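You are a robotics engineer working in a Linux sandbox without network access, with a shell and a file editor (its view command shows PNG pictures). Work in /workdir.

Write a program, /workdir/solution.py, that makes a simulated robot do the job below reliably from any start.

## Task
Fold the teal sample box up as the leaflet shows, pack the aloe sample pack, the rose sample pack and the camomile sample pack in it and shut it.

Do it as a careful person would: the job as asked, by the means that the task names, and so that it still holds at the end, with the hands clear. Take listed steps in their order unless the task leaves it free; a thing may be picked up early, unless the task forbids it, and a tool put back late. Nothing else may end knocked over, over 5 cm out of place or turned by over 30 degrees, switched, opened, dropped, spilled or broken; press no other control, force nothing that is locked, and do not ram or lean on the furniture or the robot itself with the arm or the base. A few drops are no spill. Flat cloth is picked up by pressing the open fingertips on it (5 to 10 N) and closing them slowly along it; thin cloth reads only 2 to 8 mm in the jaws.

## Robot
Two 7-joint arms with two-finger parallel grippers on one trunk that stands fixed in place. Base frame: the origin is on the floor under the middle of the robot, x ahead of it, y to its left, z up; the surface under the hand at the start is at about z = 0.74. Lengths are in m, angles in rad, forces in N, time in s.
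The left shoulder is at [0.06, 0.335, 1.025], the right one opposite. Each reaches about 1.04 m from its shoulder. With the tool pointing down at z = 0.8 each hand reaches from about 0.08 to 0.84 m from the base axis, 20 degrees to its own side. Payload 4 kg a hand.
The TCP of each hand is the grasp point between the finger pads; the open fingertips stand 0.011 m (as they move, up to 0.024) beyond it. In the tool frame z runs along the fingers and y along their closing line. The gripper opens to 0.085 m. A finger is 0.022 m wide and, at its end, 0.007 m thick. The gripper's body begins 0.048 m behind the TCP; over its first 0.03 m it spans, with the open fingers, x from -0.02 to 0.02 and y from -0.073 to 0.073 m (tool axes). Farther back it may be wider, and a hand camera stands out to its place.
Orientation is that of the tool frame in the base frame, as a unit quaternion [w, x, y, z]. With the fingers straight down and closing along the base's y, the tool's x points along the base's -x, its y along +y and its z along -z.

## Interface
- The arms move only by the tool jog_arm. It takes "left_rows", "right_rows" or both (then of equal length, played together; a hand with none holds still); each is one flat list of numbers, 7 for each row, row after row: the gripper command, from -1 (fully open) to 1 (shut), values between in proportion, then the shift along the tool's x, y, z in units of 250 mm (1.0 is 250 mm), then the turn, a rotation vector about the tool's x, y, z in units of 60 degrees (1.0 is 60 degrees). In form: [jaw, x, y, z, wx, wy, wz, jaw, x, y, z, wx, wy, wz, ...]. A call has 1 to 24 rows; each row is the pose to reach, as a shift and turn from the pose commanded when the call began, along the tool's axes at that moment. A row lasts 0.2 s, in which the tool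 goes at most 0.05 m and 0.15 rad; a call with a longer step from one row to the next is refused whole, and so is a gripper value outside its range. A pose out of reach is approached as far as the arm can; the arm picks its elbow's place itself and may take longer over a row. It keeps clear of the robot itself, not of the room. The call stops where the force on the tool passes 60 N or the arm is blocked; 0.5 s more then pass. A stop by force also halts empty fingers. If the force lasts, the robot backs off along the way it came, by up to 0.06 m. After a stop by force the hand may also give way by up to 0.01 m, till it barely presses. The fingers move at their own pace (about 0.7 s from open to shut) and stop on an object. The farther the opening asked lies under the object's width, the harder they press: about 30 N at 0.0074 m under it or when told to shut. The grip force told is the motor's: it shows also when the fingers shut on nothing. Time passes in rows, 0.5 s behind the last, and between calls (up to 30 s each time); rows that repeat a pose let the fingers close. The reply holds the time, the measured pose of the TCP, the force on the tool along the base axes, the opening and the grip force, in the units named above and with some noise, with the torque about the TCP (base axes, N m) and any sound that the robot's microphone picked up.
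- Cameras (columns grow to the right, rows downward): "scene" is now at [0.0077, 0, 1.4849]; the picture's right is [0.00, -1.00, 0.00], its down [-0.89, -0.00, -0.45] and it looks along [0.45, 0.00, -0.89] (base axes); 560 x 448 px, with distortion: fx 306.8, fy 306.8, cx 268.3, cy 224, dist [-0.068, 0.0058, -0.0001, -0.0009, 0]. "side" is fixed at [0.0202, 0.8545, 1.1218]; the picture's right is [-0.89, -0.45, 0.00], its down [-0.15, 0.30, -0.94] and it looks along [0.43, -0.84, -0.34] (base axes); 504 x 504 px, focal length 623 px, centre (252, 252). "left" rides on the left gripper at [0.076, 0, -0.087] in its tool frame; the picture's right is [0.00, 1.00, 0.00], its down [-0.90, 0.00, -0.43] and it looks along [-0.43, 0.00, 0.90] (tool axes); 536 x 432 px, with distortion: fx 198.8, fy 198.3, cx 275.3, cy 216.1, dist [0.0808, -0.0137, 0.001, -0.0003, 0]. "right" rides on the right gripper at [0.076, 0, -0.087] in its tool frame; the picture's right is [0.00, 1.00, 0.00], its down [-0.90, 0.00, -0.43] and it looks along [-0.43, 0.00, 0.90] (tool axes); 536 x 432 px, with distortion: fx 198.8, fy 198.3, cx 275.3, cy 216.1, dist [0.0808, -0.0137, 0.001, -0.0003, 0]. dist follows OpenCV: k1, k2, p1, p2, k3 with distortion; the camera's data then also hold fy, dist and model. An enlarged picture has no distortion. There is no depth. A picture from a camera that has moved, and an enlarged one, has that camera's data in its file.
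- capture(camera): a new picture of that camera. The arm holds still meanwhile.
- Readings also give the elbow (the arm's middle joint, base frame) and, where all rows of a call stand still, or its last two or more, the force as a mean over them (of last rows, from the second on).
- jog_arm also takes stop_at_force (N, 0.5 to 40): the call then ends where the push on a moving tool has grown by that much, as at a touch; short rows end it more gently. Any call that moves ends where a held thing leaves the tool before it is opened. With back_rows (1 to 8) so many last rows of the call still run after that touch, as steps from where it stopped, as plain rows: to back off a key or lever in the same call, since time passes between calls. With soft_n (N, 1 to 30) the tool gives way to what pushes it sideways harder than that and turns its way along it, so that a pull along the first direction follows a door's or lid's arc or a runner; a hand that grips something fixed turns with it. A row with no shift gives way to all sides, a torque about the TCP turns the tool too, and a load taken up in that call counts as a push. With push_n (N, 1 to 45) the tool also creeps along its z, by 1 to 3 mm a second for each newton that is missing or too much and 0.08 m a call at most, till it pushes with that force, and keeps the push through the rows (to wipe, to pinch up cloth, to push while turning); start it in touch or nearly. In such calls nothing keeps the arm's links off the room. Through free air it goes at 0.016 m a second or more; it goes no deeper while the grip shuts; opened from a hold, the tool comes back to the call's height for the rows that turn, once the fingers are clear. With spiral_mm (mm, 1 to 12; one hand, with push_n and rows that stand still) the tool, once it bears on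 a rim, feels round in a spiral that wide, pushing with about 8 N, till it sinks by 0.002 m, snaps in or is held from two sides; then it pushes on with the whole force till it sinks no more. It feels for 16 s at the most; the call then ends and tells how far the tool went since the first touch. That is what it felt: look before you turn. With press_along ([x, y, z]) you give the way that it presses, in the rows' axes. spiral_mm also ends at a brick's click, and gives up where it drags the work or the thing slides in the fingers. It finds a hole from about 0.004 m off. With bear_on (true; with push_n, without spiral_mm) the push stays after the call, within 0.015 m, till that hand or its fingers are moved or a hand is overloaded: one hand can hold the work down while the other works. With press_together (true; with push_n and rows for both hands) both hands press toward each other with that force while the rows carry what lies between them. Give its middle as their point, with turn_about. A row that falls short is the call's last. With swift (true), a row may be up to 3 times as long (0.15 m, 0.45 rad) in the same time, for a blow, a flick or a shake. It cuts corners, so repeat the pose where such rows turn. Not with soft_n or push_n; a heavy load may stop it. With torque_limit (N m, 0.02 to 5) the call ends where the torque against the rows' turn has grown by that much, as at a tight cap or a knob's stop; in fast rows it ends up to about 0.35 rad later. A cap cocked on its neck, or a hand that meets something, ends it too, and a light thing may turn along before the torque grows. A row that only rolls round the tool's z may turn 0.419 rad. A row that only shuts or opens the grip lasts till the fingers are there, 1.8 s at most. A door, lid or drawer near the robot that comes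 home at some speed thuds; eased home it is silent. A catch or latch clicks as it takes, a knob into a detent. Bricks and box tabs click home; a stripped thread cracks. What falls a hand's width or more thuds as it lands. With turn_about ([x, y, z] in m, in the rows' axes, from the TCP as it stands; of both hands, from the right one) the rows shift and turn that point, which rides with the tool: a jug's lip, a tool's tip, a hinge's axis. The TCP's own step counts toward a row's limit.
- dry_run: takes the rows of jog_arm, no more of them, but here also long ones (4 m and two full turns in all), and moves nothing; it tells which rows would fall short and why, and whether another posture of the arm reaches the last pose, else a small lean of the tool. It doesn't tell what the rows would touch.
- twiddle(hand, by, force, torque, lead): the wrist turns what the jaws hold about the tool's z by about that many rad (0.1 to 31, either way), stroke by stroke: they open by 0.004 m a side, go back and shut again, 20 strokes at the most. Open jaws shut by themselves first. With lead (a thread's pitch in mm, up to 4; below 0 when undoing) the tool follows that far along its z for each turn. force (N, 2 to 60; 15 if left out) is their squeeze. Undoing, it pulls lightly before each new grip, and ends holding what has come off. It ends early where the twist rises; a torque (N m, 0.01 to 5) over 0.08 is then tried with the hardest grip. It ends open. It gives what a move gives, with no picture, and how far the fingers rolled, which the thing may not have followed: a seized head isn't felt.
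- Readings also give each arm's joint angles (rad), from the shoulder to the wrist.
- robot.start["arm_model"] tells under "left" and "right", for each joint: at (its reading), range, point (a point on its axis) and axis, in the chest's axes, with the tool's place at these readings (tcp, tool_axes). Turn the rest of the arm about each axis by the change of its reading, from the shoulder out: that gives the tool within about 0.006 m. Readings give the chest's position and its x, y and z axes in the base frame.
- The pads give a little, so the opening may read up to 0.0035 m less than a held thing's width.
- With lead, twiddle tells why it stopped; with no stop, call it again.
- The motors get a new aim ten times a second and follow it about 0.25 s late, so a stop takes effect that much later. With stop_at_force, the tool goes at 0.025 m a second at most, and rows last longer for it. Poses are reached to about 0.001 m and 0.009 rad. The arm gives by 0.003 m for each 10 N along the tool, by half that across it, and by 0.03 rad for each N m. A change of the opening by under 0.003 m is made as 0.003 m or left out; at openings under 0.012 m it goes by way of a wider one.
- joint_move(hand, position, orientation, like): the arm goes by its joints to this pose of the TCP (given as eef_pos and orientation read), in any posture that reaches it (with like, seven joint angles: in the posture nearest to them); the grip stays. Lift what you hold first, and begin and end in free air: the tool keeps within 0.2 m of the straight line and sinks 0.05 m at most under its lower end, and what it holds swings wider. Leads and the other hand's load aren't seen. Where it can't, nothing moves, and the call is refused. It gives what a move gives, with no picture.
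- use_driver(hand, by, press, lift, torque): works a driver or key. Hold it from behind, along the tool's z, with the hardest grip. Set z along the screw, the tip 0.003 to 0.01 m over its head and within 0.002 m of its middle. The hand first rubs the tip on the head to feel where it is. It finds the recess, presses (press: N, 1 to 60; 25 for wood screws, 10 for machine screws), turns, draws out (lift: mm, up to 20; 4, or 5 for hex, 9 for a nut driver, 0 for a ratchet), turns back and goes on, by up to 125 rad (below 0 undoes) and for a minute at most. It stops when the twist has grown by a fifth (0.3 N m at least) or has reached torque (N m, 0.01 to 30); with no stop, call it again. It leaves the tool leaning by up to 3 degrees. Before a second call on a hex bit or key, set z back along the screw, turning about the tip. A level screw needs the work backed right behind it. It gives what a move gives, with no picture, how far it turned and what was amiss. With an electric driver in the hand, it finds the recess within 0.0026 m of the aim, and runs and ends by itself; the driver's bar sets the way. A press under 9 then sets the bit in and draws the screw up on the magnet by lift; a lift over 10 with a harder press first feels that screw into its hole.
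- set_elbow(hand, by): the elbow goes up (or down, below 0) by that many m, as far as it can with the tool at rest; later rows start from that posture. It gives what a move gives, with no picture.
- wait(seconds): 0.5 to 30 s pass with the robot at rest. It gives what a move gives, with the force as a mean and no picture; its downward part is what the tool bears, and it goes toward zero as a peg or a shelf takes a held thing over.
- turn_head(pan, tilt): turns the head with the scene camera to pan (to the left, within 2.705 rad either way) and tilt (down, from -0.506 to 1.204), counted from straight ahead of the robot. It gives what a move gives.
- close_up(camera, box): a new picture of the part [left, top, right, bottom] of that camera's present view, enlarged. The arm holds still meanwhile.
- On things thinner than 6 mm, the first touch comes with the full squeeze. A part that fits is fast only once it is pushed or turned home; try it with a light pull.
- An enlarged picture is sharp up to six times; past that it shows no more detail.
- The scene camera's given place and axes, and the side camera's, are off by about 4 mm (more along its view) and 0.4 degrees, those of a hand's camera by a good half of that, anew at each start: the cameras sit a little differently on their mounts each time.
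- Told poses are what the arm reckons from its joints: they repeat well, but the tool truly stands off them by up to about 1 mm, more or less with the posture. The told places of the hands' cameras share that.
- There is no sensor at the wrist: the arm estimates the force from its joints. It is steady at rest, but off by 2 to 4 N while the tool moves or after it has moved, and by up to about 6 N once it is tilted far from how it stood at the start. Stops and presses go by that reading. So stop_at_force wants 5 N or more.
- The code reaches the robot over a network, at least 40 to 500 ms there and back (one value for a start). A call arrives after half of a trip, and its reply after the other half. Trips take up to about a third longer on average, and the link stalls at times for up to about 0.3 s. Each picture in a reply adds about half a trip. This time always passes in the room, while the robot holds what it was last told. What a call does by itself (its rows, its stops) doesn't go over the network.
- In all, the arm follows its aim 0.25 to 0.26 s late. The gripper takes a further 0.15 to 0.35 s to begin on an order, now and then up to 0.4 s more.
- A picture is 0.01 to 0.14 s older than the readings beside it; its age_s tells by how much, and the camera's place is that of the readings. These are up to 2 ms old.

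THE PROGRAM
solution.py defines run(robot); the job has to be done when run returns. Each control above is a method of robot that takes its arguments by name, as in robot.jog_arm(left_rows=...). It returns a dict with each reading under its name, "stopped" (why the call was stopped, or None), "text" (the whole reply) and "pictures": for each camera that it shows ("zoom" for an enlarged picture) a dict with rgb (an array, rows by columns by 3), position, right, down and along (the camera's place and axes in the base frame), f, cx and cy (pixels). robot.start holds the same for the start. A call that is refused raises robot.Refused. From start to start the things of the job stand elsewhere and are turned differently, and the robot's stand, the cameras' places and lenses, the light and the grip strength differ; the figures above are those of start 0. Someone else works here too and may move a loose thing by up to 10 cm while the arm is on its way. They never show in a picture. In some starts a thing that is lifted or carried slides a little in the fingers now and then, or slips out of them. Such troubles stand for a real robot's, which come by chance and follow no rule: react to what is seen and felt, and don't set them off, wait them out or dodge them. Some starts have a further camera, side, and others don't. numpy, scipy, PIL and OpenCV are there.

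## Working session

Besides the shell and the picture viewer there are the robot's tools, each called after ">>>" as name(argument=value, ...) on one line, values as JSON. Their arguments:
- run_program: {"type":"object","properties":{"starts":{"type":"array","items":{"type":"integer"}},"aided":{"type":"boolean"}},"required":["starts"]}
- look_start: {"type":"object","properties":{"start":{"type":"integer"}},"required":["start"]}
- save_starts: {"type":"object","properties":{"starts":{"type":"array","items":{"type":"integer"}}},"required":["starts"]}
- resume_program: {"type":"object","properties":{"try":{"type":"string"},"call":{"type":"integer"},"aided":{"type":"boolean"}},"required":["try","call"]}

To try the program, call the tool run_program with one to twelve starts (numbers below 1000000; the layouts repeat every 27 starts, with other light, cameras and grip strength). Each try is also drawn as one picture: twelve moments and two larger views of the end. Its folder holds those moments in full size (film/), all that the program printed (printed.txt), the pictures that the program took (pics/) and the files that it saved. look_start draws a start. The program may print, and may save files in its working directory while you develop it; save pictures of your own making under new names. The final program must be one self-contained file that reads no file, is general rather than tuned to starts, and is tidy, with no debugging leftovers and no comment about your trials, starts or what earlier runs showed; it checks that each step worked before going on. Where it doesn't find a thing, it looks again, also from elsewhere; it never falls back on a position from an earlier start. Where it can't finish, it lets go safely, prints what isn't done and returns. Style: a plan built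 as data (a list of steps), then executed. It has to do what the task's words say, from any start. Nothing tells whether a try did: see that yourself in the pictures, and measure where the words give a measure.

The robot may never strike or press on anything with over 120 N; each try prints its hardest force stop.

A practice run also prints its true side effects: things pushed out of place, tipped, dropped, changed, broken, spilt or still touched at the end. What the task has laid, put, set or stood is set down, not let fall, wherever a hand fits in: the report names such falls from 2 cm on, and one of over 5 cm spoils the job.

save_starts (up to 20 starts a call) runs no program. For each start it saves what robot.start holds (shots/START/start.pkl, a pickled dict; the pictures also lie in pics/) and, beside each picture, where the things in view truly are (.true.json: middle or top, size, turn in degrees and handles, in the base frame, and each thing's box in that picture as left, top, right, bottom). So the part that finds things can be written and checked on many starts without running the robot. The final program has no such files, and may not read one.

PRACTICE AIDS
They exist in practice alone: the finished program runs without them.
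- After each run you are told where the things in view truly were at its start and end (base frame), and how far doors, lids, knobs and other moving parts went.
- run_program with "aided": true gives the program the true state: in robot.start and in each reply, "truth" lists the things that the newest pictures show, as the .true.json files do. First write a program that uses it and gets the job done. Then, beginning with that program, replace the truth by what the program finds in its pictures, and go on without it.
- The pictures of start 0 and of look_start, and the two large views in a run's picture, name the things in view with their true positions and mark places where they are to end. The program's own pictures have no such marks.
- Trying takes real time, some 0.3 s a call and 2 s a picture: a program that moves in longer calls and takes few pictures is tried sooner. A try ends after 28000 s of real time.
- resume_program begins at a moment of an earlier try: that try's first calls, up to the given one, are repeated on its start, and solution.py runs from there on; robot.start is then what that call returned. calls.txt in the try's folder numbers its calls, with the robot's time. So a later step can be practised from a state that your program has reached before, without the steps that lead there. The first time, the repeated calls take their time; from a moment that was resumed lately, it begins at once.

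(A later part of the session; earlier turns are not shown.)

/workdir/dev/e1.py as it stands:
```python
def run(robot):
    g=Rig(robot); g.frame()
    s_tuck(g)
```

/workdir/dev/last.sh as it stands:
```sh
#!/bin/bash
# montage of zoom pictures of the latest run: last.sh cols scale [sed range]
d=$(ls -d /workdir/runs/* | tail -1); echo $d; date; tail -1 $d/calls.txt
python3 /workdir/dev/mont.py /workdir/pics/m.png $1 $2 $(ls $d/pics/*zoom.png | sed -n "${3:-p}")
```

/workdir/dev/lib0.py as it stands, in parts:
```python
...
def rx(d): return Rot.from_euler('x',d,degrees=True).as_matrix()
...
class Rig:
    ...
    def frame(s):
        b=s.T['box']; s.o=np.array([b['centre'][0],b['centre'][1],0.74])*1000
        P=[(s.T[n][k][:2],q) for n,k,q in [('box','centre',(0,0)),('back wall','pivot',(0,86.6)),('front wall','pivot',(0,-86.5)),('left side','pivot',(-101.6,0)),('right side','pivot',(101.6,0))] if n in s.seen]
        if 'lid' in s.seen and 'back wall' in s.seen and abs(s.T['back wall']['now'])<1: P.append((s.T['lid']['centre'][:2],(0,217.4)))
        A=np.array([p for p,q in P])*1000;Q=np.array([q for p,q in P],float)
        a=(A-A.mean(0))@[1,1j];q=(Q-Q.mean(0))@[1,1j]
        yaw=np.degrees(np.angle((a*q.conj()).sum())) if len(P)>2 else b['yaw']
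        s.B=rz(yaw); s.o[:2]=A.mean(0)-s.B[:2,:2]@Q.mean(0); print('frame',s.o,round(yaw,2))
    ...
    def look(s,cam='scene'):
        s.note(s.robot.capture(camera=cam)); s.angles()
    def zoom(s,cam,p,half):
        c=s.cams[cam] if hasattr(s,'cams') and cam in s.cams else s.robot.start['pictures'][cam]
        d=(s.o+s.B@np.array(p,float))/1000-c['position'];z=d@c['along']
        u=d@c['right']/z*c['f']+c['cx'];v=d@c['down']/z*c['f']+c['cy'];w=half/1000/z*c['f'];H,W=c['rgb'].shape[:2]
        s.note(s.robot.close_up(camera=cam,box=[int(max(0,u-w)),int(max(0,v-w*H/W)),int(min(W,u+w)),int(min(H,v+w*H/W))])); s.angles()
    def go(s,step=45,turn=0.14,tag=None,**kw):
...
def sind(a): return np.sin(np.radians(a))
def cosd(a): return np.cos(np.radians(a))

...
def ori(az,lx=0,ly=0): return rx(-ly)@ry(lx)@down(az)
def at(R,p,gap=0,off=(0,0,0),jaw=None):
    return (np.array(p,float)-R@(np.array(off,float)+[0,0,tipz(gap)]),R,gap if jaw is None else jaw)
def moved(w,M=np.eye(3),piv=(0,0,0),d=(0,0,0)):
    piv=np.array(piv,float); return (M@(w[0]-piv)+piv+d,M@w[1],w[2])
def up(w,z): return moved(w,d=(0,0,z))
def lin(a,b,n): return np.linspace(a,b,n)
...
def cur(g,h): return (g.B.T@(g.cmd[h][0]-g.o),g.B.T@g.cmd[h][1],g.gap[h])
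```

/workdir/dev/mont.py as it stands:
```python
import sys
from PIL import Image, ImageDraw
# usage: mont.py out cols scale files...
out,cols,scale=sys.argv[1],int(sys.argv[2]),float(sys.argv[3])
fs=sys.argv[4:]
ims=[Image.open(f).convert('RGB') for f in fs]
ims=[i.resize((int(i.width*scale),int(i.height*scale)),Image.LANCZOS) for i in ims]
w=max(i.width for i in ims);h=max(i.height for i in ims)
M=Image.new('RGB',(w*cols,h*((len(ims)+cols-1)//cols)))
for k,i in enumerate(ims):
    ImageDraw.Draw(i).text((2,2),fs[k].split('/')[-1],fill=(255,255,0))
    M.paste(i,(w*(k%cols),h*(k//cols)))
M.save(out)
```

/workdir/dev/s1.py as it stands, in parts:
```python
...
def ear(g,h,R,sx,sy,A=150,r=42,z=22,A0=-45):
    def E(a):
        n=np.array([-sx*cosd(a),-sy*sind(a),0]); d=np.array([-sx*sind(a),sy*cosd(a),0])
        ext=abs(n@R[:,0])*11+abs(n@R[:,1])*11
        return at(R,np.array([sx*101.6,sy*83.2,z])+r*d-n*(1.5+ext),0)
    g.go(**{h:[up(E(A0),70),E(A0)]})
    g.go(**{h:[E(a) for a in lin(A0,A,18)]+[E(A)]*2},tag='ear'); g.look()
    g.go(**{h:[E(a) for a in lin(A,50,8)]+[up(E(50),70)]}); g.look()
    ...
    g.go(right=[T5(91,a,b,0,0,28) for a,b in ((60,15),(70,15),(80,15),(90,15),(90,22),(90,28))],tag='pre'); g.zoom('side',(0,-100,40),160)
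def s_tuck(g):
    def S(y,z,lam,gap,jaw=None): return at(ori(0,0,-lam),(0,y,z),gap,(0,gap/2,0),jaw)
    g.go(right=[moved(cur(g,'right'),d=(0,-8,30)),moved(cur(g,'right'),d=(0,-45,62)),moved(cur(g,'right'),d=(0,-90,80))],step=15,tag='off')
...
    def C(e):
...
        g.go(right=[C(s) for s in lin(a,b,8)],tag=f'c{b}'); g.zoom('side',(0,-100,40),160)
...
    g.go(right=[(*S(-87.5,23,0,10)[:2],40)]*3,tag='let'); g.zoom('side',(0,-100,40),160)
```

>>> resume_program(try="019_start26", call=75, aided=true)

```text
start 26: the program ran to its end; ended at 188 s after 20 calls; force stops 0; side effects: sample box front is still touched; sample box inner is still touched; sample box left side is still touched; picture: runs/020_start26/film.png
truly, at the start (base frame, m): teal sample box middle [0.484, 0.105, 0.741], turned 2.0 degrees; aloe sample pack middle [0.409, -0.161, 0.752], turned -88.0 degrees; teal sample box inside top [0.484, 0.107, 0.743], turned 2.0 degrees; rose sample pack middle [0.492, -0.164, 0.752], turned -82.0 degrees; camomile sample pack middle [0.632, -0.136, 0.752], turned -95.0 degrees; teal sample box inner wall middle [0.488, -0.061, 0.741], turned to -0.0 degrees (shut 90.0, open 0.0); teal sample box wall top middle [0.488, -0.034, 0.741], turned to -0.0 degrees (shut 90.0, open 0.0); teal sample box back wall middle [0.481, 0.216, 0.741], turned to -0.0 degrees (shut 90.0, open 0.0); teal sample box right back ear middle [0.606, 0.219, 0.741], turned to 0.0 degrees (shut 90.0, open 0.0); teal sample box front wall middle [0.487, -0.006, 0.741], turned to -0.0 degrees (shut 90.0, open 0.0); teal sample box right side middle [0.61, 0.109, 0.741], turned to 0.0 degrees (shut 90.0, open 0.0); teal sample box lid middle [0.478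, 0.322, 0.741], turned to 0.0 degrees (shut 90.0, open 0.0); teal sample box right front ear middle [0.613, -0.004, 0.741], turned to -0.0 degrees (shut 90.0, open 0.0); teal sample box left back ear middle [0.355, 0.212, 0.741], turned to 0.0 degrees (shut 90.0, open 0.0); teal sample box right lid wing middle [0.593, 0.329, 0.741], turned to 0.0 degrees (shut 90.0, open 0.0); teal sample box left side middle [0.358, 0.102, 0.741], turned to 0.0 degrees (shut 90.0, open 0.0)
truly, at the end (base frame, m): teal sample box middle [0.452, 0.15, 0.743], turned 0.0 degrees; aloe sample pack middle [0.409, -0.161, 0.752], turned -88.0 degrees; teal sample box inside top [0.452, 0.152, 0.745], turned 0.0 degrees; rose sample pack middle [0.492, -0.164, 0.752], turned -82.0 degrees; camomile sample pack middle [0.632, -0.136, 0.752], turned -95.0 degrees; teal sample box front wall middle [0.452, 0.054, 0.766], turned to 68.6 degrees (shut 90.0, open 0.0); teal sample box wall top middle [0.452, 0.048, 0.791], turned to 69.7 degrees (shut 90.0, open 0.0); teal sample box inner wall middle [0.452, 0.073, 0.802], turned to 20.6 degrees (shut 90.0, open 0.0); teal sample box left side middle [0.351, 0.149, 0.766], turned to 90.6 degrees (shut 90.0, open 0.0); teal sample box right front ear middle [0.529, 0.064, 0.773], turned to 84.8 degrees (shut 90.0, open 0.0); teal sample box left front ear middle [0.38, 0.066, 0.767], turned to 88.6 degrees (shut 90.0, open 0.0); teal sample box left back ear middle [0.345, 0.26, 0.766], turned to -11.9 degrees (shut 90.0, open 0.0); teal sample box right side middle [0.557, 0.15, 0.769], turned to 80.7 degrees (shut 90.0, open 0.0); teal sample box back wall middle [0.452, 0.261, 0.743], turned to 0.1 degrees (shut 90.0, open 0.0); teal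 sample box left lid wing middle [0.335, 0.37, 0.742], turned to 1.0 degrees (shut 90.0, open 0.0); teal sample box lid middle [0.451, 0.367, 0.743], turned to -0.0 degrees (shut 90.0, open 0.0)
truly, parts that move: teal sample box inner wall turns from 90 (shut) to 0 (open) degrees: -0 at the start, -0 to 27.6 on the way, 20.6 at the end; teal sample box wall top turns from 90 (shut) to 0 (open) degrees: -0 at the start, -0 to 98.6 on the way, 69.7 at the end; teal sample box back wall turns from 90 (shut) to 0 (open) degrees: -0 at the start, -0.2 to 2.4 on the way, 0.1 at the end; teal sample box right back ear turns from 90 (shut) to 0 (open) degrees: 0 at the start, -29.9 to 0.2 on the way, -12.8 at the end; teal sample box front wall turns from 90 (shut) to 0 (open) degrees: -0 at the start, -0 to 90.9 on the way, 68.6 at the end; teal sample box right side turns from 90 (shut) to 0 (open) degrees: 0 at the start, 0 to 147.3 on the way, 80.7 at the end; teal sample box lid turns from 90 (shut) to 0 (open) degrees: 0 at the start, 0 to 1.5 on the way, -0 at the end; teal sample box right front ear turns from 90 (shut) to 0 (open) degrees: -0 at the start, -29.9 to 143.3 on the way, 84.8 at the end
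frame [453.  150.6 740. ] 0.77
off t 164.3 | l [-101.4   21.6   36.2] F[ 0.1 -2.7  1.1] g2.8 | r [  -0.4 -146.8  135.3] F[-1.   0.6  0.7] g0.0 
    {'left side': 90, 'inner wall': 12, 'left back ear': -12, 'wall top': 57, 'left front ear': 87, 'front wall': 52, 'right front ear': 83, 'right side': 85} [-0.  -0.6  2. ] 0.0 0
back t 170.6 | l [-101.3   23.1   36. ] F[2.3 0.2 2. ] g3.2 | r [  0.3 -71.2  57.6] F[ 1.6 -3.2  1.6] g85.2 
    {'inner wall': 12, 'left side': 90, 'wall top': 57, 'front wall': 69, 'left front ear': 88, 'right front ear': 86, 'left back ear': -12, 'right side': 84, 'right back ear': -13} [0.  2.4 2. ] 1.0 0
c68 t 173.2 | l [-101.6   23.7   36.9] F[-1.1  3.   3.6] g3.2 | r [  1.6 -94.5  48.7] F[ 2.5 -5.4  0.2] g55.6 
    {'inner wall': 16, 'left side': 91, 'wall top': 71, 'front wall': 39, 'right front ear': 78, 'left front ear': 87, 'left back ear': -12, 'right side': 83} [0.  3.4 5. ] 1.0 1
c100 t 176.7 | l [-102.1   23.2   36.4] F[0.3 1.4 1.9] g3.2 | r [  0.6 -87.9  45.9] F[ 1.5 -4.5  1.1] g51.6 
    {'wall top': 59, 'left side': 91, 'inner wall': 16, 'front wall': 55, 'right front ear': 81, 'left front ear': 88, 'left back ear': -12, 'right side': 80} [-1.   2.4  3. ] 1.0 1
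c130 t 179.6 | l [-102.    21.4   36.2] F[-1.3 -2.5  2.8] g3.2 | r [ -0.3 -82.4  45.1] F[ 2.7 -0.5  1.3] g51.2 
    {'wall top': 60, 'front wall': 68, 'left side': 91, 'inner wall': 17, 'left front ear': 89, 'right front ear': 84, 'left back ear': -12, 'right side': 79, 'right back ear': -13} [-1.  -0.6  4. ] 1.0 1
c165 t 182.5 | l [-101.7   21.5   36.2] F[ 0.3 -3.4  3.8] g3.2 | r [  0.  -80.9  42.4] F[ 2.7 -0.9  1.1] g50.0 
    {'wall top': 65, 'front wall': 75, 'inner wall': 20, 'left side': 91, 'right front ear': 90, 'left front ear': 89, 'left back ear': -12, 'right side': 80, 'right back ear': -13} [-1.  -0.6  3. ] 0.0 1
pinch t 184.9 | l [-101.8   21.5   36.1] F[-0.1 -4.   3.1] g3.2 | r [ -0.2 -85.7  41.1] F[ 1.4 -0.3  0.6] g49.6 
    {'front wall': 69, 'wall top': 70, 'inner wall': 20, 'left side': 91, 'right front ear': 85, 'left front ear': 89, 'left back ear': -12, 'right side': 81} [-1.  -0.6  3. ] 0.0 1
let t 186.9 | l [-101.8   21.5   36. ] F[-0.1 -3.8  3.1] g3.2 | r [ -0.2 -85.7  41.1] F[ 1.5 -0.4  0.8] g49.6 
    {'front wall': 69, 'wall top': 70, 'inner wall': 21, 'left side': 91, 'right front ear': 85, 'left front ear': 89, 'left back ear': -12, 'right side': 81} [-1.  -0.6  3. ] 0.0 1
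```

```bash
cd /workdir && dev/last.sh 4 0.65 '2,$p'
```

```text
/workdir/runs/020_start26
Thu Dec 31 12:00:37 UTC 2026
95 187.3 s close_up
```

View /workdir/pics/m.png

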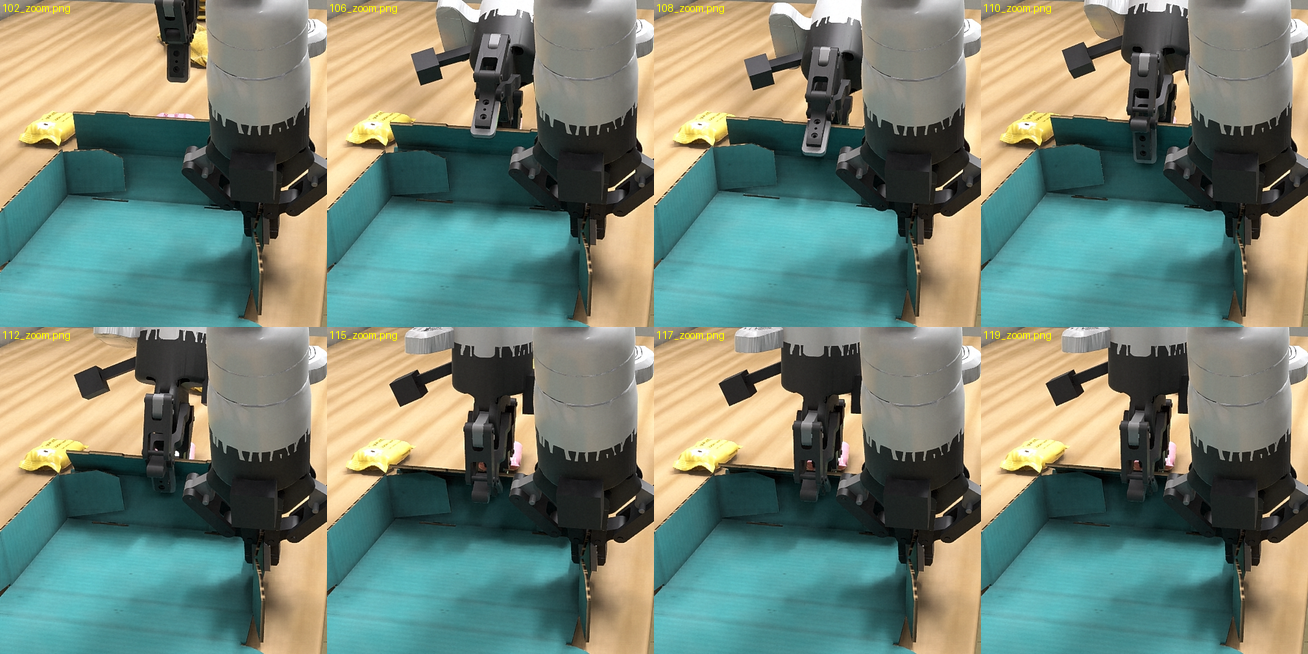

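```bash
cd /workdir && python3 - <<'EOF'
s=open('dev/s1.py').read()
s=s[:s.index('def s_tuck')]+'''def s_tuck(g):
    def S(y,z,lam,gap,jaw=None): return at(ori(0,0,-lam),(0,y,z),gap,(0,gap/2,0),jaw)
    g.go(right=[moved(cur(g,'right'),d=(0,-8,30)),moved(cur(g,'right'),d=(0,-45,62)),moved(cur(g,'right'),d=(0,-90,80))],step=15,tag='off')
    g.go(right=[S(-165,110,58,42),S(-150,45,58,42)]); g.go(right=[S(-118,28,58,42),S(-95,35,58,42),S(-83,36,52,42)],step=8,tag='back'); g.zoom('side',(0,-100,40),160)
    def C(e):
        f=(21-e)/111; lam=39*(1-f); y=-79.6+27*cosd(e)-1.5*sind(e); z=50.4+27*sind(e)+1.5*cosd(e); w=y+87.9
        return S(-83-2*f,z-w*np.tan(np.radians(lam)),lam,w/cosd(lam))
    for a,b in ((21,-15),(-15,-45),(-45,-75)):
        g.go(right=[C(s) for s in lin(a,b,8)],tag=f'c{b}'); g.zoom('side',(0,-100,40),160)
    g.go(right=[S(-86,22,0,10,0)]*3,tag='pinch'); g.zoom('side',(0,-100,40),160)
    g.go(right=[(*S(-87.5,23,0,10)[:2],40)]*3,tag='let'); g.zoom('side',(0,-100,40),160)
'''
open('dev/s1.py','w').write(s)
EOF
cat dev/lib0.py dev/s1.py dev/e1.py > solution.py
```

```text
(no output)
```

>>> resume_program(try="019_start26", call=75, aided=true)

```text
start 26: the program ran to its end; ended at 184 s after 17 calls; force stops 0; side effects: sample box inner is still touched; sample box left side is still touched; picture: runs/021_start26/film.png
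truly, at the start (base frame, m): teal sample box middle [0.484, 0.105, 0.741], turned 2.0 degrees; aloe sample pack middle [0.409, -0.161, 0.752], turned -88.0 degrees; teal sample box inside top [0.484, 0.107, 0.743], turned 2.0 degrees; rose sample pack middle [0.492, -0.164, 0.752], turned -82.0 degrees; camomile sample pack middle [0.632, -0.136, 0.752], turned -95.0 degrees; teal sample box inner wall middle [0.488, -0.061, 0.741], turned to -0.0 degrees (shut 90.0, open 0.0); teal sample box wall top middle [0.488, -0.034, 0.741], turned to -0.0 degrees (shut 90.0, open 0.0); teal sample box back wall middle [0.481, 0.216, 0.741], turned to -0.0 degrees (shut 90.0, open 0.0); teal sample box right back ear middle [0.606, 0.219, 0.741], turned to 0.0 degrees (shut 90.0, open 0.0); teal sample box front wall middle [0.487, -0.006, 0.741], turned to -0.0 degrees (shut 90.0, open 0.0); teal sample box right side middle [0.61, 0.109, 0.741], turned to 0.0 degrees (shut 90.0, open 0.0); teal sample box lid middle [0.478, 0.322, 0.741], turned to 0.0 degrees (shut 90.0, open 0.0); teal sample box right front ear middle [0.613, -0.004, 0.741], turned to -0.0 degrees (shut 90.0, open 0.0); teal sample box left back ear middle [0.355, 0.212, 0.741], turned to 0.0 degrees (shut 90.0, open 0.0); teal sample box right lid wing middle [0.593, 0.329, 0.741], turned to 0.0 degrees (shut 90.0, open 0.0); teal sample box left side middle [0.358, 0.102, 0.741], turned to 0.0 degrees (shut 90.0, open 0.0)
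truly, at the end (base frame, m): teal sample box middle [0.453, 0.149, 0.742], turned 0.0 degrees; aloe sample pack middle [0.409, -0.161, 0.752], turned -88.0 degrees; teal sample box inside top [0.453, 0.151, 0.743], turned 0.0 degrees; rose sample pack middle [0.492, -0.164, 0.752], turned -82.0 degrees; camomile sample pack middle [0.632, -0.136, 0.752], turned -95.0 degrees; teal sample box wall top middle [0.453, 0.065, 0.79], turned to 95.8 degrees (shut 90.0, open 0.0); teal sample box front wall middle [0.453, 0.062, 0.766], turned to 88.5 degrees (shut 90.0, open 0.0); teal sample box inner wall middle [0.453, 0.081, 0.769], turned to 54.6 degrees (shut 90.0, open 0.0); teal sample box left side middle [0.351, 0.149, 0.766], turned to 89.8 degrees (shut 90.0, open 0.0); teal sample box right front ear middle [0.525, 0.066, 0.766], turned to 89.5 degrees (shut 90.0, open 0.0); teal sample box left front ear middle [0.381, 0.066, 0.766], turned to 89.5 degrees (shut 90.0, open 0.0); teal sample box left back ear middle [0.345, 0.259, 0.766], turned to -11.9 degrees (shut 90.0, open 0.0); teal sample box right side middle [0.554, 0.149, 0.766], turned to 90.0 degrees (shut 90.0, open 0.0); teal sample box back wall middle [0.452, 0.261, 0.742], turned to -0.0 degrees (shut 90.0, open 0.0); teal sample box left lid wing middle [0.336, 0.37, 0.742], turned to 1.0 degrees (shut 90.0, open 0.0); teal sample box right back ear middle [0.56, 0.259, 0.766], turned to -12.8 degrees (shut 90.0, open 0.0)
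truly, parts that move: teal sample box inner wall turns from 90 (shut) to 0 (open) degrees: -0 at the start, -0 to 63.1 on the way, 54.6 at the end; teal sample box wall top turns from 90 (shut) to 0 (open) degrees: -0 at the start, -0 to 98.6 on the way, 95.8 at the end; teal sample box back wall turns from 90 (shut) to 0 (open) degrees: -0 at the start, -0 to -0 on the way, -0 at the end; teal sample box right back ear turns from 90 (shut) to 0 (open) degrees: 0 at the start, -12.8 to 0 on the way, -12.8 at the end; teal sample box front wall turns from 90 (shut) to 0 (open) degrees: -0 at the start, -0 to 90.5 on the way, 88.5 at the end; teal sample box right side turns from 90 (shut) to 0 (open) degrees: 0 at the start, 0 to 90.4 on the way, 90 at the end; teal sample box lid turns from 90 (shut) to 0 (open) degrees: 0 at the start, 0 to 0 on the way, 0 at the end; teal sample box right front ear turns from 90 (shut) to 0 (open) degrees: -0 at the start, -0 to 91.3 on the way, 89.5 at the end
frame [453.  150.6 740. ] 0.77
off t 164.3 | l [-101.4   21.6   36.2] F[ 0.1 -2.7  1.1] g2.8 | r [  -0.4 -146.8  135.3] F[-1.   0.6  0.7] g0.0 
back t 170.2 | l [-101.4   22.6   36. ] F[1.4 0.1 0.7] g3.2 | r [  0.1 -91.8  60.5] F[ 1.3 -2.5 -0.1] g42.8 
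    {'wall top': 62, 'left side': 90, 'inner wall': 13, 'front wall': 84, 'left front ear': 89, 'right front ear': 89, 'left back ear': -12, 'right side': 83} [0.  1.4 2. ] 1.0 0
c-15 t 173.3 | l [-101.1   21.6   36.1] F[ 2.2 -1.8  0.4] g3.2 | r [ -1.  -80.   52.2] F[-0.9 -2.4  5.1] g37.6 
    {'wall top': 94, 'left side': 90, 'inner wall': 19, 'front wall': 89, 'left front ear': 90, 'right front ear': 91, 'left back ear': -12, 'right side': 90, 'right back ear': -13} [0.  0.4 2. ] 1.0 0
c-45 t 176.2 | l [-101.1   21.4   36.1] F[ 4.1 -2.4 -0.7] g3.2 | r [ -0.7 -79.2  49.2] F[-1.8 -1.8  7.9] g30.4 
    {'wall top': 98, 'left side': 90, 'inner wall': 35, 'front wall': 89, 'left front ear': 90, 'left back ear': -12, 'right side': 90, 'right back ear': -13} [0.  0.4 2. ] 1.0 0
c-75 t 179.2 | l [-101.1   21.5   36. ] F[ 2.5 -2.8  0.4] g3.2 | r [ -0.6 -80.3  47.1] F[-2.5  0.4  6.7] g19.2 
    {'wall top': 97, 'front wall': 89, 'inner wall': 61, 'left side': 90, 'left front ear': 90, 'left back ear': -12, 'right side': 90, 'right back ear': -13} [0.  0.4 1. ] 1.0 0
pinch t 181.1 | l [-101.4   21.2   35.9] F[ 3.8 -2.4  2. ] g3.2 | r [ -0.9 -79.9  47.8] F[-2.   1.7  9.3] g18.8 
    {'wall top': 96, 'inner wall': 63, 'front wall': 89, 'left side': 90, 'left front ear': 90, 'left back ear': -12, 'right side': 90, 'right back ear': -13} [-0.  -0.6  1. ] 1.0 0
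let t 183.0 | l [-101.6   21.3   35.9] F[ 3.4 -3.4  0.9] g2.8 | r [ -0.4 -84.3  43.6] F[-1.5  0.9  5. ] g40.8 
    {'wall top': 96, 'front wall': 88, 'inner wall': 54, 'left side': 90, 'left front ear': 90, 'left back ear': -12, 'right side': 90, 'right back ear': -13} [-0.  -1.6  1. ] 0.0 0
```

```bash
cd /workdir && dev/last.sh 3 0.65 '2,$p'
```

```text
/workdir/runs/021_start26
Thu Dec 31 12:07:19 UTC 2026
92 183.3 s close_up
```

View /workdir/pics/m.png

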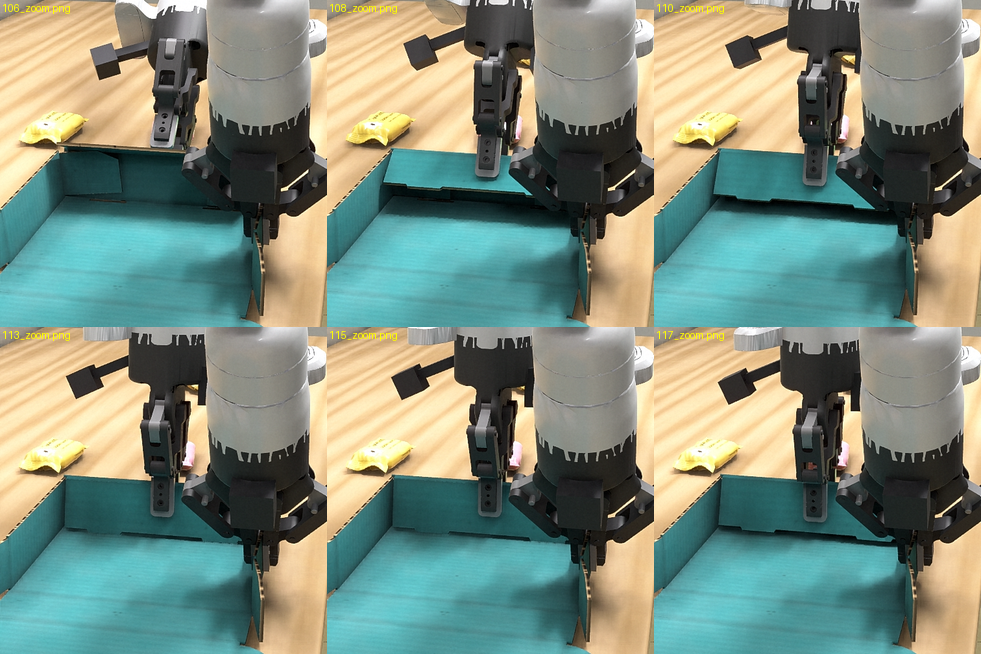

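```bash
cd /workdir && cat > dev/e1.py <<'EOF'
def run(robot):
    g=Rig(robot); g.frame()
    def S(y,z,lam,gap,jaw=None): return at(ori(0,0,-lam),(0,y,z),gap,(0,gap/2,0),jaw)
    Z=lambda: g.zoom('side',(50,-80,25),60)
    g.go(right=[S(-95,8,0,36),S(-88,8,0,29)],step=4,tag='low'); Z()
    g.go(right=[S(-87,8,0,gp) for gp in (26,23,20,17)],tag='17'); Z()
    g.go(right=[S(-87,7,0,14,0)]*2,tag='pinch'); Z()
    g.go(right=[S(-87,7,8,12,0)]*2,tag='rock'); Z()
    g.go(right=[S(-87.5,7,0,10,0)]*2,tag='rock'); Z()
    g.go(right=[(*S(-87.5,7,0,10)[:2],60)]*3,tag='let'); Z()
EOF
cat dev/lib0.py dev/s1.py dev/e1.py > solution.py
```

```text
(no output)
```

>>> resume_program(try="021_start26", call=92, aided=true)

```text
start 26: the program ran to its end; ended at 200 s after 15 calls; force stops 0; side effects: sample box left side is still touched; picture: runs/022_start26/film.png
truly, at the start (base frame, m): teal sample box middle [0.484, 0.105, 0.741], turned 2.0 degrees; aloe sample pack middle [0.409, -0.161, 0.752], turned -88.0 degrees; teal sample box inside top [0.484, 0.107, 0.743], turned 2.0 degrees; rose sample pack middle [0.492, -0.164, 0.752], turned -82.0 degrees; camomile sample pack middle [0.632, -0.136, 0.752], turned -95.0 degrees; teal sample box inner wall middle [0.488, -0.061, 0.741], turned to -0.0 degrees (shut 90.0, open 0.0); teal sample box wall top middle [0.488, -0.034, 0.741], turned to -0.0 degrees (shut 90.0, open 0.0); teal sample box back wall middle [0.481, 0.216, 0.741], turned to -0.0 degrees (shut 90.0, open 0.0); teal sample box right back ear middle [0.606, 0.219, 0.741], turned to 0.0 degrees (shut 90.0, open 0.0); teal sample box front wall middle [0.487, -0.006, 0.741], turned to -0.0 degrees (shut 90.0, open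 0.0); teal sample box right side middle [0.61, 0.109, 0.741], turned to 0.0 degrees (shut 90.0, open 0.0); teal sample box lid middle [0.478, 0.322, 0.741], turned to 0.0 degrees (shut 90.0, open 0.0); teal sample box right front ear middle [0.613, -0.004, 0.741], turned to -0.0 degrees (shut 90.0, open 0.0); teal sample box left back ear middle [0.355, 0.212, 0.741], turned to 0.0 degrees (shut 90.0, open 0.0); teal sample box right lid wing middle [0.593, 0.329, 0.741], turned to 0.0 degrees (shut 90.0, open 0.0); teal sample box left side middle [0.358, 0.102, 0.741], turned to 0.0 degrees (shut 90.0, open 0.0)
truly, at the end (base frame, m): teal sample box middle [0.453, 0.149, 0.742], turned 0.0 degrees; aloe sample pack middle [0.409, -0.161, 0.752], turned -88.0 degrees; teal sample box inside top [0.453, 0.151, 0.743], turned 0.0 degrees; rose sample pack middle [0.492, -0.164, 0.752], turned -82.0 degrees; camomile sample pack middle [0.632, -0.136, 0.752], turned -95.0 degrees; teal sample box inner wall middle [0.453, 0.07, 0.768], turned to 100.2 degrees (shut 90.0, open 0.0); teal sample box front wall middle [0.453, 0.062, 0.766], turned to 89.5 degrees (shut 90.0, open 0.0); teal sample box wall top middle [0.453, 0.066, 0.791], turned to 78.8 degrees (shut 90.0, open 0.0); teal sample box left side middle [0.351, 0.149, 0.766], turned to 89.7 degrees (shut 90.0, open 0.0); teal sample box left front ear middle [0.38, 0.066, 0.766], turned to 89.6 degrees (shut 90.0, open 0.0); teal sample box right front ear middle [0.525, 0.066, 0.767], turned to 89.6 degrees (shut 90.0, open 0.0); teal sample box left back ear middle [0.345, 0.259, 0.766], turned to -11.9 degrees (shut 90.0, open 0.0); teal sample box right side middle [0.555, 0.149, 0.766], turned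 to 88.7 degrees (shut 90.0, open 0.0); teal sample box back wall middle [0.453, 0.261, 0.742], turned to -0.3 degrees (shut 90.0, open 0.0); teal sample box left lid wing middle [0.336, 0.37, 0.742], turned to 1.0 degrees (shut 90.0, open 0.0); teal sample box right back ear middle [0.561, 0.259, 0.766], turned to -12.8 degrees (shut 90.0, open 0.0)
truly, parts that move: teal sample box inner wall turns from 90 (shut) to 0 (open) degrees: -0 at the start, -0 to 109.2 on the way, 100.2 at the end; teal sample box wall top turns from 90 (shut) to 0 (open) degrees: -0 at the start, -0 to 98.6 on the way, 78.8 at the end; teal sample box back wall turns from 90 (shut) to 0 (open) degrees: -0 at the start, -1.4 to -0 on the way, -0.3 at the end; teal sample box right back ear turns from 90 (shut) to 0 (open) degrees: 0 at the start, -12.8 to 0 on the way, -12.8 at the end; teal sample box front wall turns from 90 (shut) to 0 (open) degrees: -0 at the start, -0 to 90.5 on the way, 89.5 at the end; teal sample box right side turns from 90 (shut) to 0 (open) degrees: 0 at the start, 0 to 90.4 on the way, 88.7 at the end; teal sample box lid turns from 90 (shut) to 0 (open) degrees: 0 at the start, 0 to 0 on the way, 0 at the end; teal sample box right front ear turns from 90 (shut) to 0 (open) degrees: -0 at the start, -0 to 89.6 on the way, 89.6 at the end
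frame [452.8 148.8 740. ] -0.03
low t 187.6 | l [-101.6   21.6   35.9] F[ 2.2 -3.6  2.8] g2.8 | r [ -0.6 -73.8  30.8] F[-0.9  1.   3.2] g29.2 
    {'inner wall': 59, 'front wall': 89, 'wall top': 96, 'left side': 90, 'right front ear': 90, 'left front ear': 90, 'left back ear': -12, 'right side': 90, 'right back ear': -13} [0.2 0.3 2. ] 0.0 0
17 t 190.6 | l [-101.5   21.4   35.9] F[ 1.3 -5.3 -1.1] g2.8 | r [ -0.2 -78.3  31.4] F[-1.7  2.4  1.9] g20.0 
    {'inner wall': 86, 'front wall': 89, 'wall top': 81, 'left side': 90, 'right front ear': 90, 'left front ear': 90, 'left back ear': -12, 'right side': 89, 'right back ear': -13} [0.2 0.3 2. ] 0.0 0
pinch t 192.8 | l [-101.4   22.    35.9] F[ 3.7 -0.9  0.2] g2.8 | r [  0.2 -82.3  31.8] F[-2.3 -0.6  5.5] g9.2 
    {'inner wall': 109, 'front wall': 90, 'wall top': 71, 'left side': 90, 'right front ear': 90, 'left front ear': 90, 'left back ear': -12, 'right side': 88, 'right back ear': -13} [0.2 1.3 2. ] 0.0 0
rock t 195.1 | l [-100.8   20.9   38. ] F[ 1.9 -4.   6.8] g2.8 | r [  0.1 -84.8  31.2] F[0.1 4.7 4.9] g12.0 
    {'inner wall': 107, 'front wall': 90, 'wall top': 73, 'left side': 90, 'right front ear': 90, 'left front ear': 90, 'left back ear': -12, 'right side': 88, 'right back ear': -13} [ 0.2 -0.7  3. ] 0.0 1
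rock t 196.8 | l [-101.8   21.1   35.9] F[ 2.  -4.8 -0.1] g2.8 | r [ -0.5 -84.   30.9] F[-1.4  1.8  3.2] g9.2 
    {'inner wall': 103, 'front wall': 90, 'wall top': 78, 'left side': 90, 'right front ear': 90, 'left front ear': 90, 'left back ear': -12, 'right side': 89, 'right back ear': -13} [ 0.2 -0.7  2. ] 0.0 0
let t 199.5 | l [-101.5   21.8   36.2] F[ 0.  -2.1  1.1] g2.8 | r [ -0.6 -83.1  30.3] F[ 1.1 -0.8  1. ] g60.0 
    {'inner wall': 100, 'front wall': 90, 'wall top': 79, 'left side': 90, 'left front ear': 90, 'right front ear': 90, 'left back ear': -12, 'right side': 89, 'right back ear': -13} [0.2 0.3 2. ] 0.0 0
```

```bash
cd /workdir && dev/last.sh 3 0.65 '2,$p'
```

```text
/workdir/runs/022_start26
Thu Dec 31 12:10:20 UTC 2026
107 199.8 s close_up
```

View /workdir/pics/m.png

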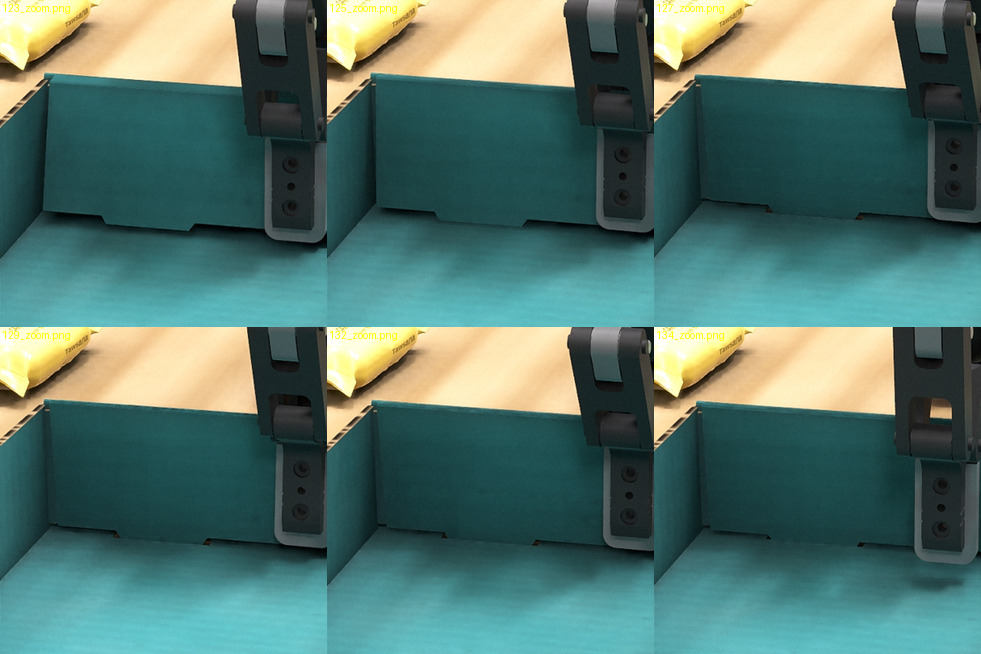

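```bash
cd /workdir
cat >> dev/s1.py <<'EOF'
def s_seat(g):
    R=ori(0); g.go(right=[at(R,(0,-83,75),60)]); g.go(right=[at(R,(0,-81,62))]*2)
    g.go(right=[at(R,(0,-81,40))],step=4,tag='seat'); g.zoom('side',(50,-80,25),60)
    g.go(right=[at(R,(0,-83,75))]); g.go(right=[at(R,(0,-83,75),40)]); g.zoom('side',(50,-80,25),60)
    G=at(R,(0,-83,14),10,jaw=0)
    g.go(right=[(G[0],R,40),G,G,G],step=20,tag='grip')
    c=cur(g,'left'); g.go(left=[(c[0],c[1],45)]*3); g.go(left=[up(cur(g,'left'),90)]); g.look()
def s_bears(g):
    R=ori(0,0,20)
    g.go(left=[at(R,(-120,120,110))])
    ear(g,'left',R,-1,1,r=40); ear(g,'left',R,1,1,r=40)
def lid(w,b): return moved(w,rx(b),(0,86.6,1.5))
def s_back(g):
    G=cur(g,'right'); R=ori(0,0,90)
    def P(w,a): return moved(w,rx(a),(0,-88,0))
    g.go(right=[P(G,a) for a in lin(0,16,5)],left=[at(ori(0,0,30),(0,330,250),85)],tag='pitch'); g.look()
    g.go(left=[P(lid(at(R,(0,375,1.5),85),-3),16)]); g.go(left=[P(lid(at(R,(0,310,1.5),3,jaw=85),-3),16)],step=15)
    W=at(R,(0,310,1.5),3,jaw=0)
    g.go(left=[P(lid(W,-3),16)]*3,tag='flap'); g.look()
    g.go(right=[P(G,a) for a in lin(16,0,10)],left=[P(lid(W,b),a) for a,b in zip(lin(16,0,10),lin(-3,45,10))],tag='45'); g.look()
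    g.go(left=[lid(W,b) for b in lin(45,98,10)]+[lid(W,98)]*10,tag='up'); g.zoom('side',(0,100,100),250)
    g.go(left=[lid(W,b) for b in lin(98,52,10)],tag='down'); g.go(left=[lid((*W[:2],60),52)]*3); g.go(left=[lid(at(R,(0,375,1.5),60),52)]); g.zoom('side',(0,100,100),250); g.look()
EOF
cat > dev/e1.py <<'EOF'
def run(robot):
    g=Rig(robot); g.frame()
    s_seat(g); s_bears(g); s_back(g)
EOF
cat dev/lib0.py dev/s1.py dev/e1.py > solution.py
```

```text
(no output)
```

>>> resume_program(try="022_start26", call=107, aided=true)

```text
start 26: the program ran to its end; ended at 269 s after 40 calls; force stops 0; side effects: sample box front is still touched; sample box inner is still touched; picture: runs/023_start26/film.png
truly, at the start (base frame, m): teal sample box middle [0.484, 0.105, 0.741], turned 2.0 degrees; aloe sample pack middle [0.409, -0.161, 0.752], turned -88.0 degrees; teal sample box inside top [0.484, 0.107, 0.743], turned 2.0 degrees; rose sample pack middle [0.492, -0.164, 0.752], turned -82.0 degrees; camomile sample pack middle [0.632, -0.136, 0.752], turned -95.0 degrees; teal sample box inner wall middle [0.488, -0.061, 0.741], turned to -0.0 degrees (shut 90.0, open 0.0); teal sample box wall top middle [0.488, -0.034, 0.741], turned to -0.0 degrees (shut 90.0, open 0.0); teal sample box back wall middle [0.481, 0.216, 0.741], turned to -0.0 degrees (shut 90.0, open 0.0); teal sample box right back ear middle [0.606, 0.219, 0.741], turned to 0.0 degrees (shut 90.0, open 0.0); teal sample box front wall middle [0.487, -0.006, 0.741], turned to -0.0 degrees (shut 90.0, open 0.0); teal sample box right side middle [0.61, 0.109, 0.741], turned to 0.0 degrees (shut 90.0, open 0.0); teal sample box lid middle [0.478, 0.322, 0.741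], turned to 0.0 degrees (shut 90.0, open 0.0); teal sample box right front ear middle [0.613, -0.004, 0.741], turned to -0.0 degrees (shut 90.0, open 0.0); teal sample box left back ear middle [0.355, 0.212, 0.741], turned to 0.0 degrees (shut 90.0, open 0.0); teal sample box right lid wing middle [0.593, 0.329, 0.741], turned to 0.0 degrees (shut 90.0, open 0.0); teal sample box left side middle [0.358, 0.102, 0.741], turned to 0.0 degrees (shut 90.0, open 0.0)
truly, at the end (base frame, m): teal sample box middle [0.453, 0.149, 0.742], turned 0.0 degrees; aloe sample pack middle [0.409, -0.161, 0.752], turned -88.0 degrees; teal sample box inside top [0.453, 0.151, 0.744], turned 0.0 degrees; rose sample pack middle [0.492, -0.164, 0.752], turned -82.0 degrees; camomile sample pack middle [0.632, -0.136, 0.752], turned -95.0 degrees; teal sample box inner wall middle [0.453, 0.069, 0.768], turned to 96.2 degrees (shut 90.0, open 0.0); teal sample box front wall middle [0.453, 0.063, 0.767], turned to 89.5 degrees (shut 90.0, open 0.0); teal sample box wall top middle [0.453, 0.066, 0.792], turned to 84.4 degrees (shut 90.0, open 0.0); teal sample box left front ear middle [0.381, 0.066, 0.768], turned to 89.6 degrees (shut 90.0, open 0.0); teal sample box right front ear middle [0.526, 0.066, 0.767], turned to 89.6 degrees (shut 90.0, open 0.0); teal sample box lid flap middle [0.454, 0.418, 0.873], turned to -3.6 degrees (shut 90.0, open 0.0); teal sample box left side middle [0.351, 0.149, 0.768], turned to 89.0 degrees (shut 90.0, open 0.0); teal sample box right side middle [0.555, 0.149, 0.766], turned to 88.9 degrees (shut 90.0, open 0.0); teal sample box left back ear middle [0.379, 0.238, 0.768], turned to 78.8 degrees (shut 90.0, open 0.0); teal sample box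 right back ear middle [0.529, 0.239, 0.767], turned to 76.2 degrees (shut 90.0, open 0.0); teal sample box lid middle [0.454, 0.344, 0.804], turned to 37.9 degrees (shut 90.0, open 0.0)
truly, parts that move: teal sample box inner wall turns from 90 (shut) to 0 (open) degrees: -0 at the start, -0 to 109.2 on the way, 96.2 at the end; teal sample box wall top turns from 90 (shut) to 0 (open) degrees: -0 at the start, -0 to 96.2 on the way, 84.4 at the end; teal sample box back wall turns from 90 (shut) to 0 (open) degrees: -0 at the start, -2.2 to -0 on the way, -2.2 at the end; teal sample box right back ear turns from 90 (shut) to 0 (open) degrees: 0 at the start, -12.8 to 141.6 on the way, 76.2 at the end; teal sample box front wall turns from 90 (shut) to 0 (open) degrees: -0 at the start, -0 to 90.5 on the way, 89.5 at the end; teal sample box right side turns from 90 (shut) to 0 (open) degrees: 0 at the start, 0 to 90 on the way, 88.9 at the end; teal sample box lid turns from 90 (shut) to 0 (open) degrees: 0 at the start, -1 to 84.2 on the way, 37.9 at the end; teal sample box right front ear turns from 90 (shut) to 0 (open) degrees: -0 at the start, -0 to 90.7 on the way, 89.6 at the end
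 front ear': 90, 'left side': 90, 'right side': 89} [ 0.2 -0.2  2. ] 0.0 0
    {'inner wall': 94, 'wall top': 86, 'front wall': 90, 'left front ear': 90, 'right front ear': 90, 'left back ear': 79, 'left side': 90, 'right side': 89} [ 0.2 -0.2  2. ] 0.0 0
ear t 239.0 | l [65.9 65.7 43.3] F[ 0.  -0.9  0.3] g0.0 | r [  0.1 -83.4  38.4] F[ 0.4 -0.4  1.8] g9.2 
    {'inner wall': 94, 'wall top': 86, 'front wall': 90, 'right back ear': 142, 'left front ear': 90, 'right front ear': 90, 'right side': 89, 'left side': 90, 'left back ear': 79} [ 1.2 -0.2  2. ] 0.0 0
    {'inner wall': 94, 'wall top': 86, 'front wall': 90, 'left front ear': 90, 'right front ear': 90, 'right back ear': 76, 'left side': 90, 'right side': 89} [ 0.2 -0.2  2. ] 0.0 0
pitch t 245.8 | l [ -3.3 334.2 259.9] F[ 1.4 -2.9 -0.1] g85.2 | r [  0.6 -94.3  37.9] F[ 1.  -0.2  0.6] g9.2 
    {'inner wall': 94, 'wall top': 86, 'front wall': 90, 'left front ear': 90, 'right front ear': 90, 'left side': 90, 'right side': 89, 'left back ear': 79, 'right back ear': 76, 'back wall': -2} [ 2.2 -4.2 24. ] 0.0 15
flap t 252.7 | l [ -3.3 320.7 106. ] F[ 0.7 -5.4  1.4] g2.8 | r [  0.5 -93.9  38. ] F[ 0.2 -0.8  1.4] g9.2 
    {'inner wall': 94, 'wall top': 86, 'front wall': 90, 'left front ear': 90, 'right front ear': 90, 'left side': 90, 'right side': 89} [ 1.2 -4.2 24. ] 0.0 15
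45 t 256.1 | l [ -2.9 261.4 176.2] F[ 1.1 -2.2 -2.7] g2.8 | r [  0.1 -82.5  39.1] F[-0.3 -0.7  2.2] g9.2 
    {'inner wall': 94, 'wall top': 86, 'front wall': 90, 'lid flap': -6, 'left front ear': 90, 'right front ear': 90, 'lid': 35, 'left side': 90, 'right side': 89} [1.2 0.8 5. ] 0.0 2
up t 261.6 | l [ -1.2  52.9 243.7] F[-0.4  5.8 -6.1] g3.2 | r [  1.6 -84.7  41.1] F[-0.4 -5.5  7.1] g14.0 
    {'inner wall': 94, 'front wall': 90, 'wall top': 87, 'lid flap': -16, 'left front ear': 90, 'right front ear': 90, 'lid': 84, 'left side': 89, 'right side': 89} [ 1.2  1.8 20. ] 0.0 10
down t 264.8 | l [ -2.1 238.2 196.3] F[ 1.2 -4.9 -2.3] g2.8 | r [  0.3 -83.   38.8] F[-0.3  0.2  3.1] g9.6 
    {'inner wall': 96, 'front wall': 90, 'wall top': 84, 'left front ear': 90, 'right front ear': 90, 'lid flap': -4, 'left side': 89, 'right side': 89, 'left back ear': 79, 'right back ear': 76, 'lid': 38} [ 0.2 -0.2  2. ] 0.0 0
    {'inner wall': 96, 'front wall': 90, 'wall top': 84, 'left front ear': 90, 'right front ear': 90, 'lid flap': -4, 'left side': 89, 'right side': 89, 'left back ear': 79, 'right back ear': 76, 'lid': 38} [ 0.2 -0.2  2. ] 0.0 0
```

```bash
cd /workdir && dev/last.sh 4 0.65 '2,$p'; head -22 runs/023*/printed.txt | cut -c1-220
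```

```text
/workdir/runs/023_start26
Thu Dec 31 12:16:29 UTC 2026
147 268.9 s capture
frame [452.8 149.2 740. ] -0.0
   >> ['heard: click, click']
seat t 207.3 | l [-101.6   21.4   36. ] F[ 1.3 -1.1 -0.7] g2.8 | r [  0.5 -79.8  75.5] F[-4.8 -3.5 20.7] g0.0 
    {'left side': 90, 'wall top': 86, 'inner wall': 94, 'front wall': 90, 'right front ear': 91, 'left front ear': 90, 'left back ear': -12, 'right side': 89} [ 0.2 -0.2  2. ] 0.0 0
    {'left side': 90, 'wall top': 86, 'inner wall': 93, 'front wall': 89, 'left back ear': -12, 'right front ear': 90, 'left front ear': 90, 'right side': 89} [0.2 0.8 2. ] 0.0 0
grip t 214.0 | l [-101.5   21.    36.2] F[ 2.5 -4.3  0.9] g2.8 | r [ -0.1 -82.9  38.3] F[-0.4  2.1  0.9] g9.6 
    {'inner wall': 94, 'wall top': 86, 'front wall': 90, 'left front ear': 90, 'right front ear': 90, 'left side': 90, 'right side': 89, 'left back ear': -12, 'right back ear': -13} [ 0.2 -0.2  2. ] 0.0 0
ear t 228.1 | l [-68.6  65.1  43.8] F[ 2.1 -1.5 -0.7] g0.0 | r [ -0.3 -83.2  38.4] F[-0.4 -1.1  2. ] g9.2 
    {'inner wall': 94, 'wall top': 86, 'front wall': 90, 'left back ear': 147, 'left front ear': 90, 'right front ear': 90, 'left side': 90, 'right side': 89} [ 0.2 -0.2  2. ] 0.0 0
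    {'inner wall': 94, 'wall top': 86, 'front wall': 90, 'left front ear': 90, 'right front ear': 90, 'left back ear': 79, 'left side': 90, 'right side': 89} [ 0.2 -0.2  2. ] 0.0 0
ear t 239.0 | l [65.9 65.7 43.3] F[ 0.  -0.9  0.3] g0.0 | r [  0.1 -83.4  38.4] F[ 0.4 -0.4  1.8] g9.2 
    {'inner wall': 94, 'wall top': 86, 'front wall': 90, 'right back ear': 142, 'left front ear': 90, 'right front ear': 90, 'right side': 89, 'left side': 90, 'left back ear': 79} [ 1.2 -0.2  2. ] 0.0 0
    {'inner wall': 94, 'wall top': 86, 'front wall': 90, 'left front ear': 90, 'right front ear': 90, 'right back ear': 76, 'left side': 90, 'right side': 89} [ 0.2 -0.2  2. ] 0.0 0
pitch t 245.8 | l [ -3.3 334.2 259.9] F[ 1.4 -2.9 -0.1] g85.2 | r [  0.6 -94.3  37.9] F[ 1.  -0.2  0.6] g9.2 
    {'inner wall': 94, 'wall top': 86, 'front wall': 90, 'left front ear': 90, 'right front ear': 90, 'left side': 90, 'right side': 89, 'left back ear': 79, 'right back ear': 76, 'back wall': -2} [ 2.2 -4.2 24. ] 0.0 15
flap t 252.7 | l [ -3.3 320.7 106. ] F[ 0.7 -5.4  1.4] g2.8 | r [  0.5 -93.9  38. ] F[ 0.2 -0.8  1.4] g9.2 
    {'inner wall': 94, 'wall top': 86, 'front wall': 90, 'left front ear': 90, 'right front ear': 90, 'left side': 90, 'right side': 89} [ 1.2 -4.2 24. ] 0.0 15
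45 t 256.1 | l [ -2.9 261.4 176.2] F[ 1.1 -2.2 -2.7] g2.8 | r [  0.1 -82.5  39.1] F[-0.3 -0.7  2.2] g9.2 
    {'inner wall': 94, 'wall top': 86, 'front wall': 90, 'lid flap': -6, 'left front ear': 90, 'right front ear': 90, 'lid': 35, 'left side': 90, 'right side': 89} [1.2 0.8 5. ] 0.0 2
up t 261.6 | l [ -1.2  52.9 243.7] F[-0.4  5.8 -6.1] g3.2 | r [  1.6 -84.7  41.1] F[-0.4 -5.5  7.1] g14.0 
    {'inner wall': 94, 'front wall': 90, 'wall top': 87, 'lid flap': -16, 'left front ear': 90, 'right front ear': 90, 'lid': 84, 'left side': 89, 'right side': 89} [ 1.2  1.8 20. ] 0.0 10
down t 264.8 | l [ -2.1 238.2 196.3] F[ 1.2 -4.9 -2.3] g2.8 | r [  0.3 -83.   38.8] F[-0.3  0.2  3.1] g9.6 
```

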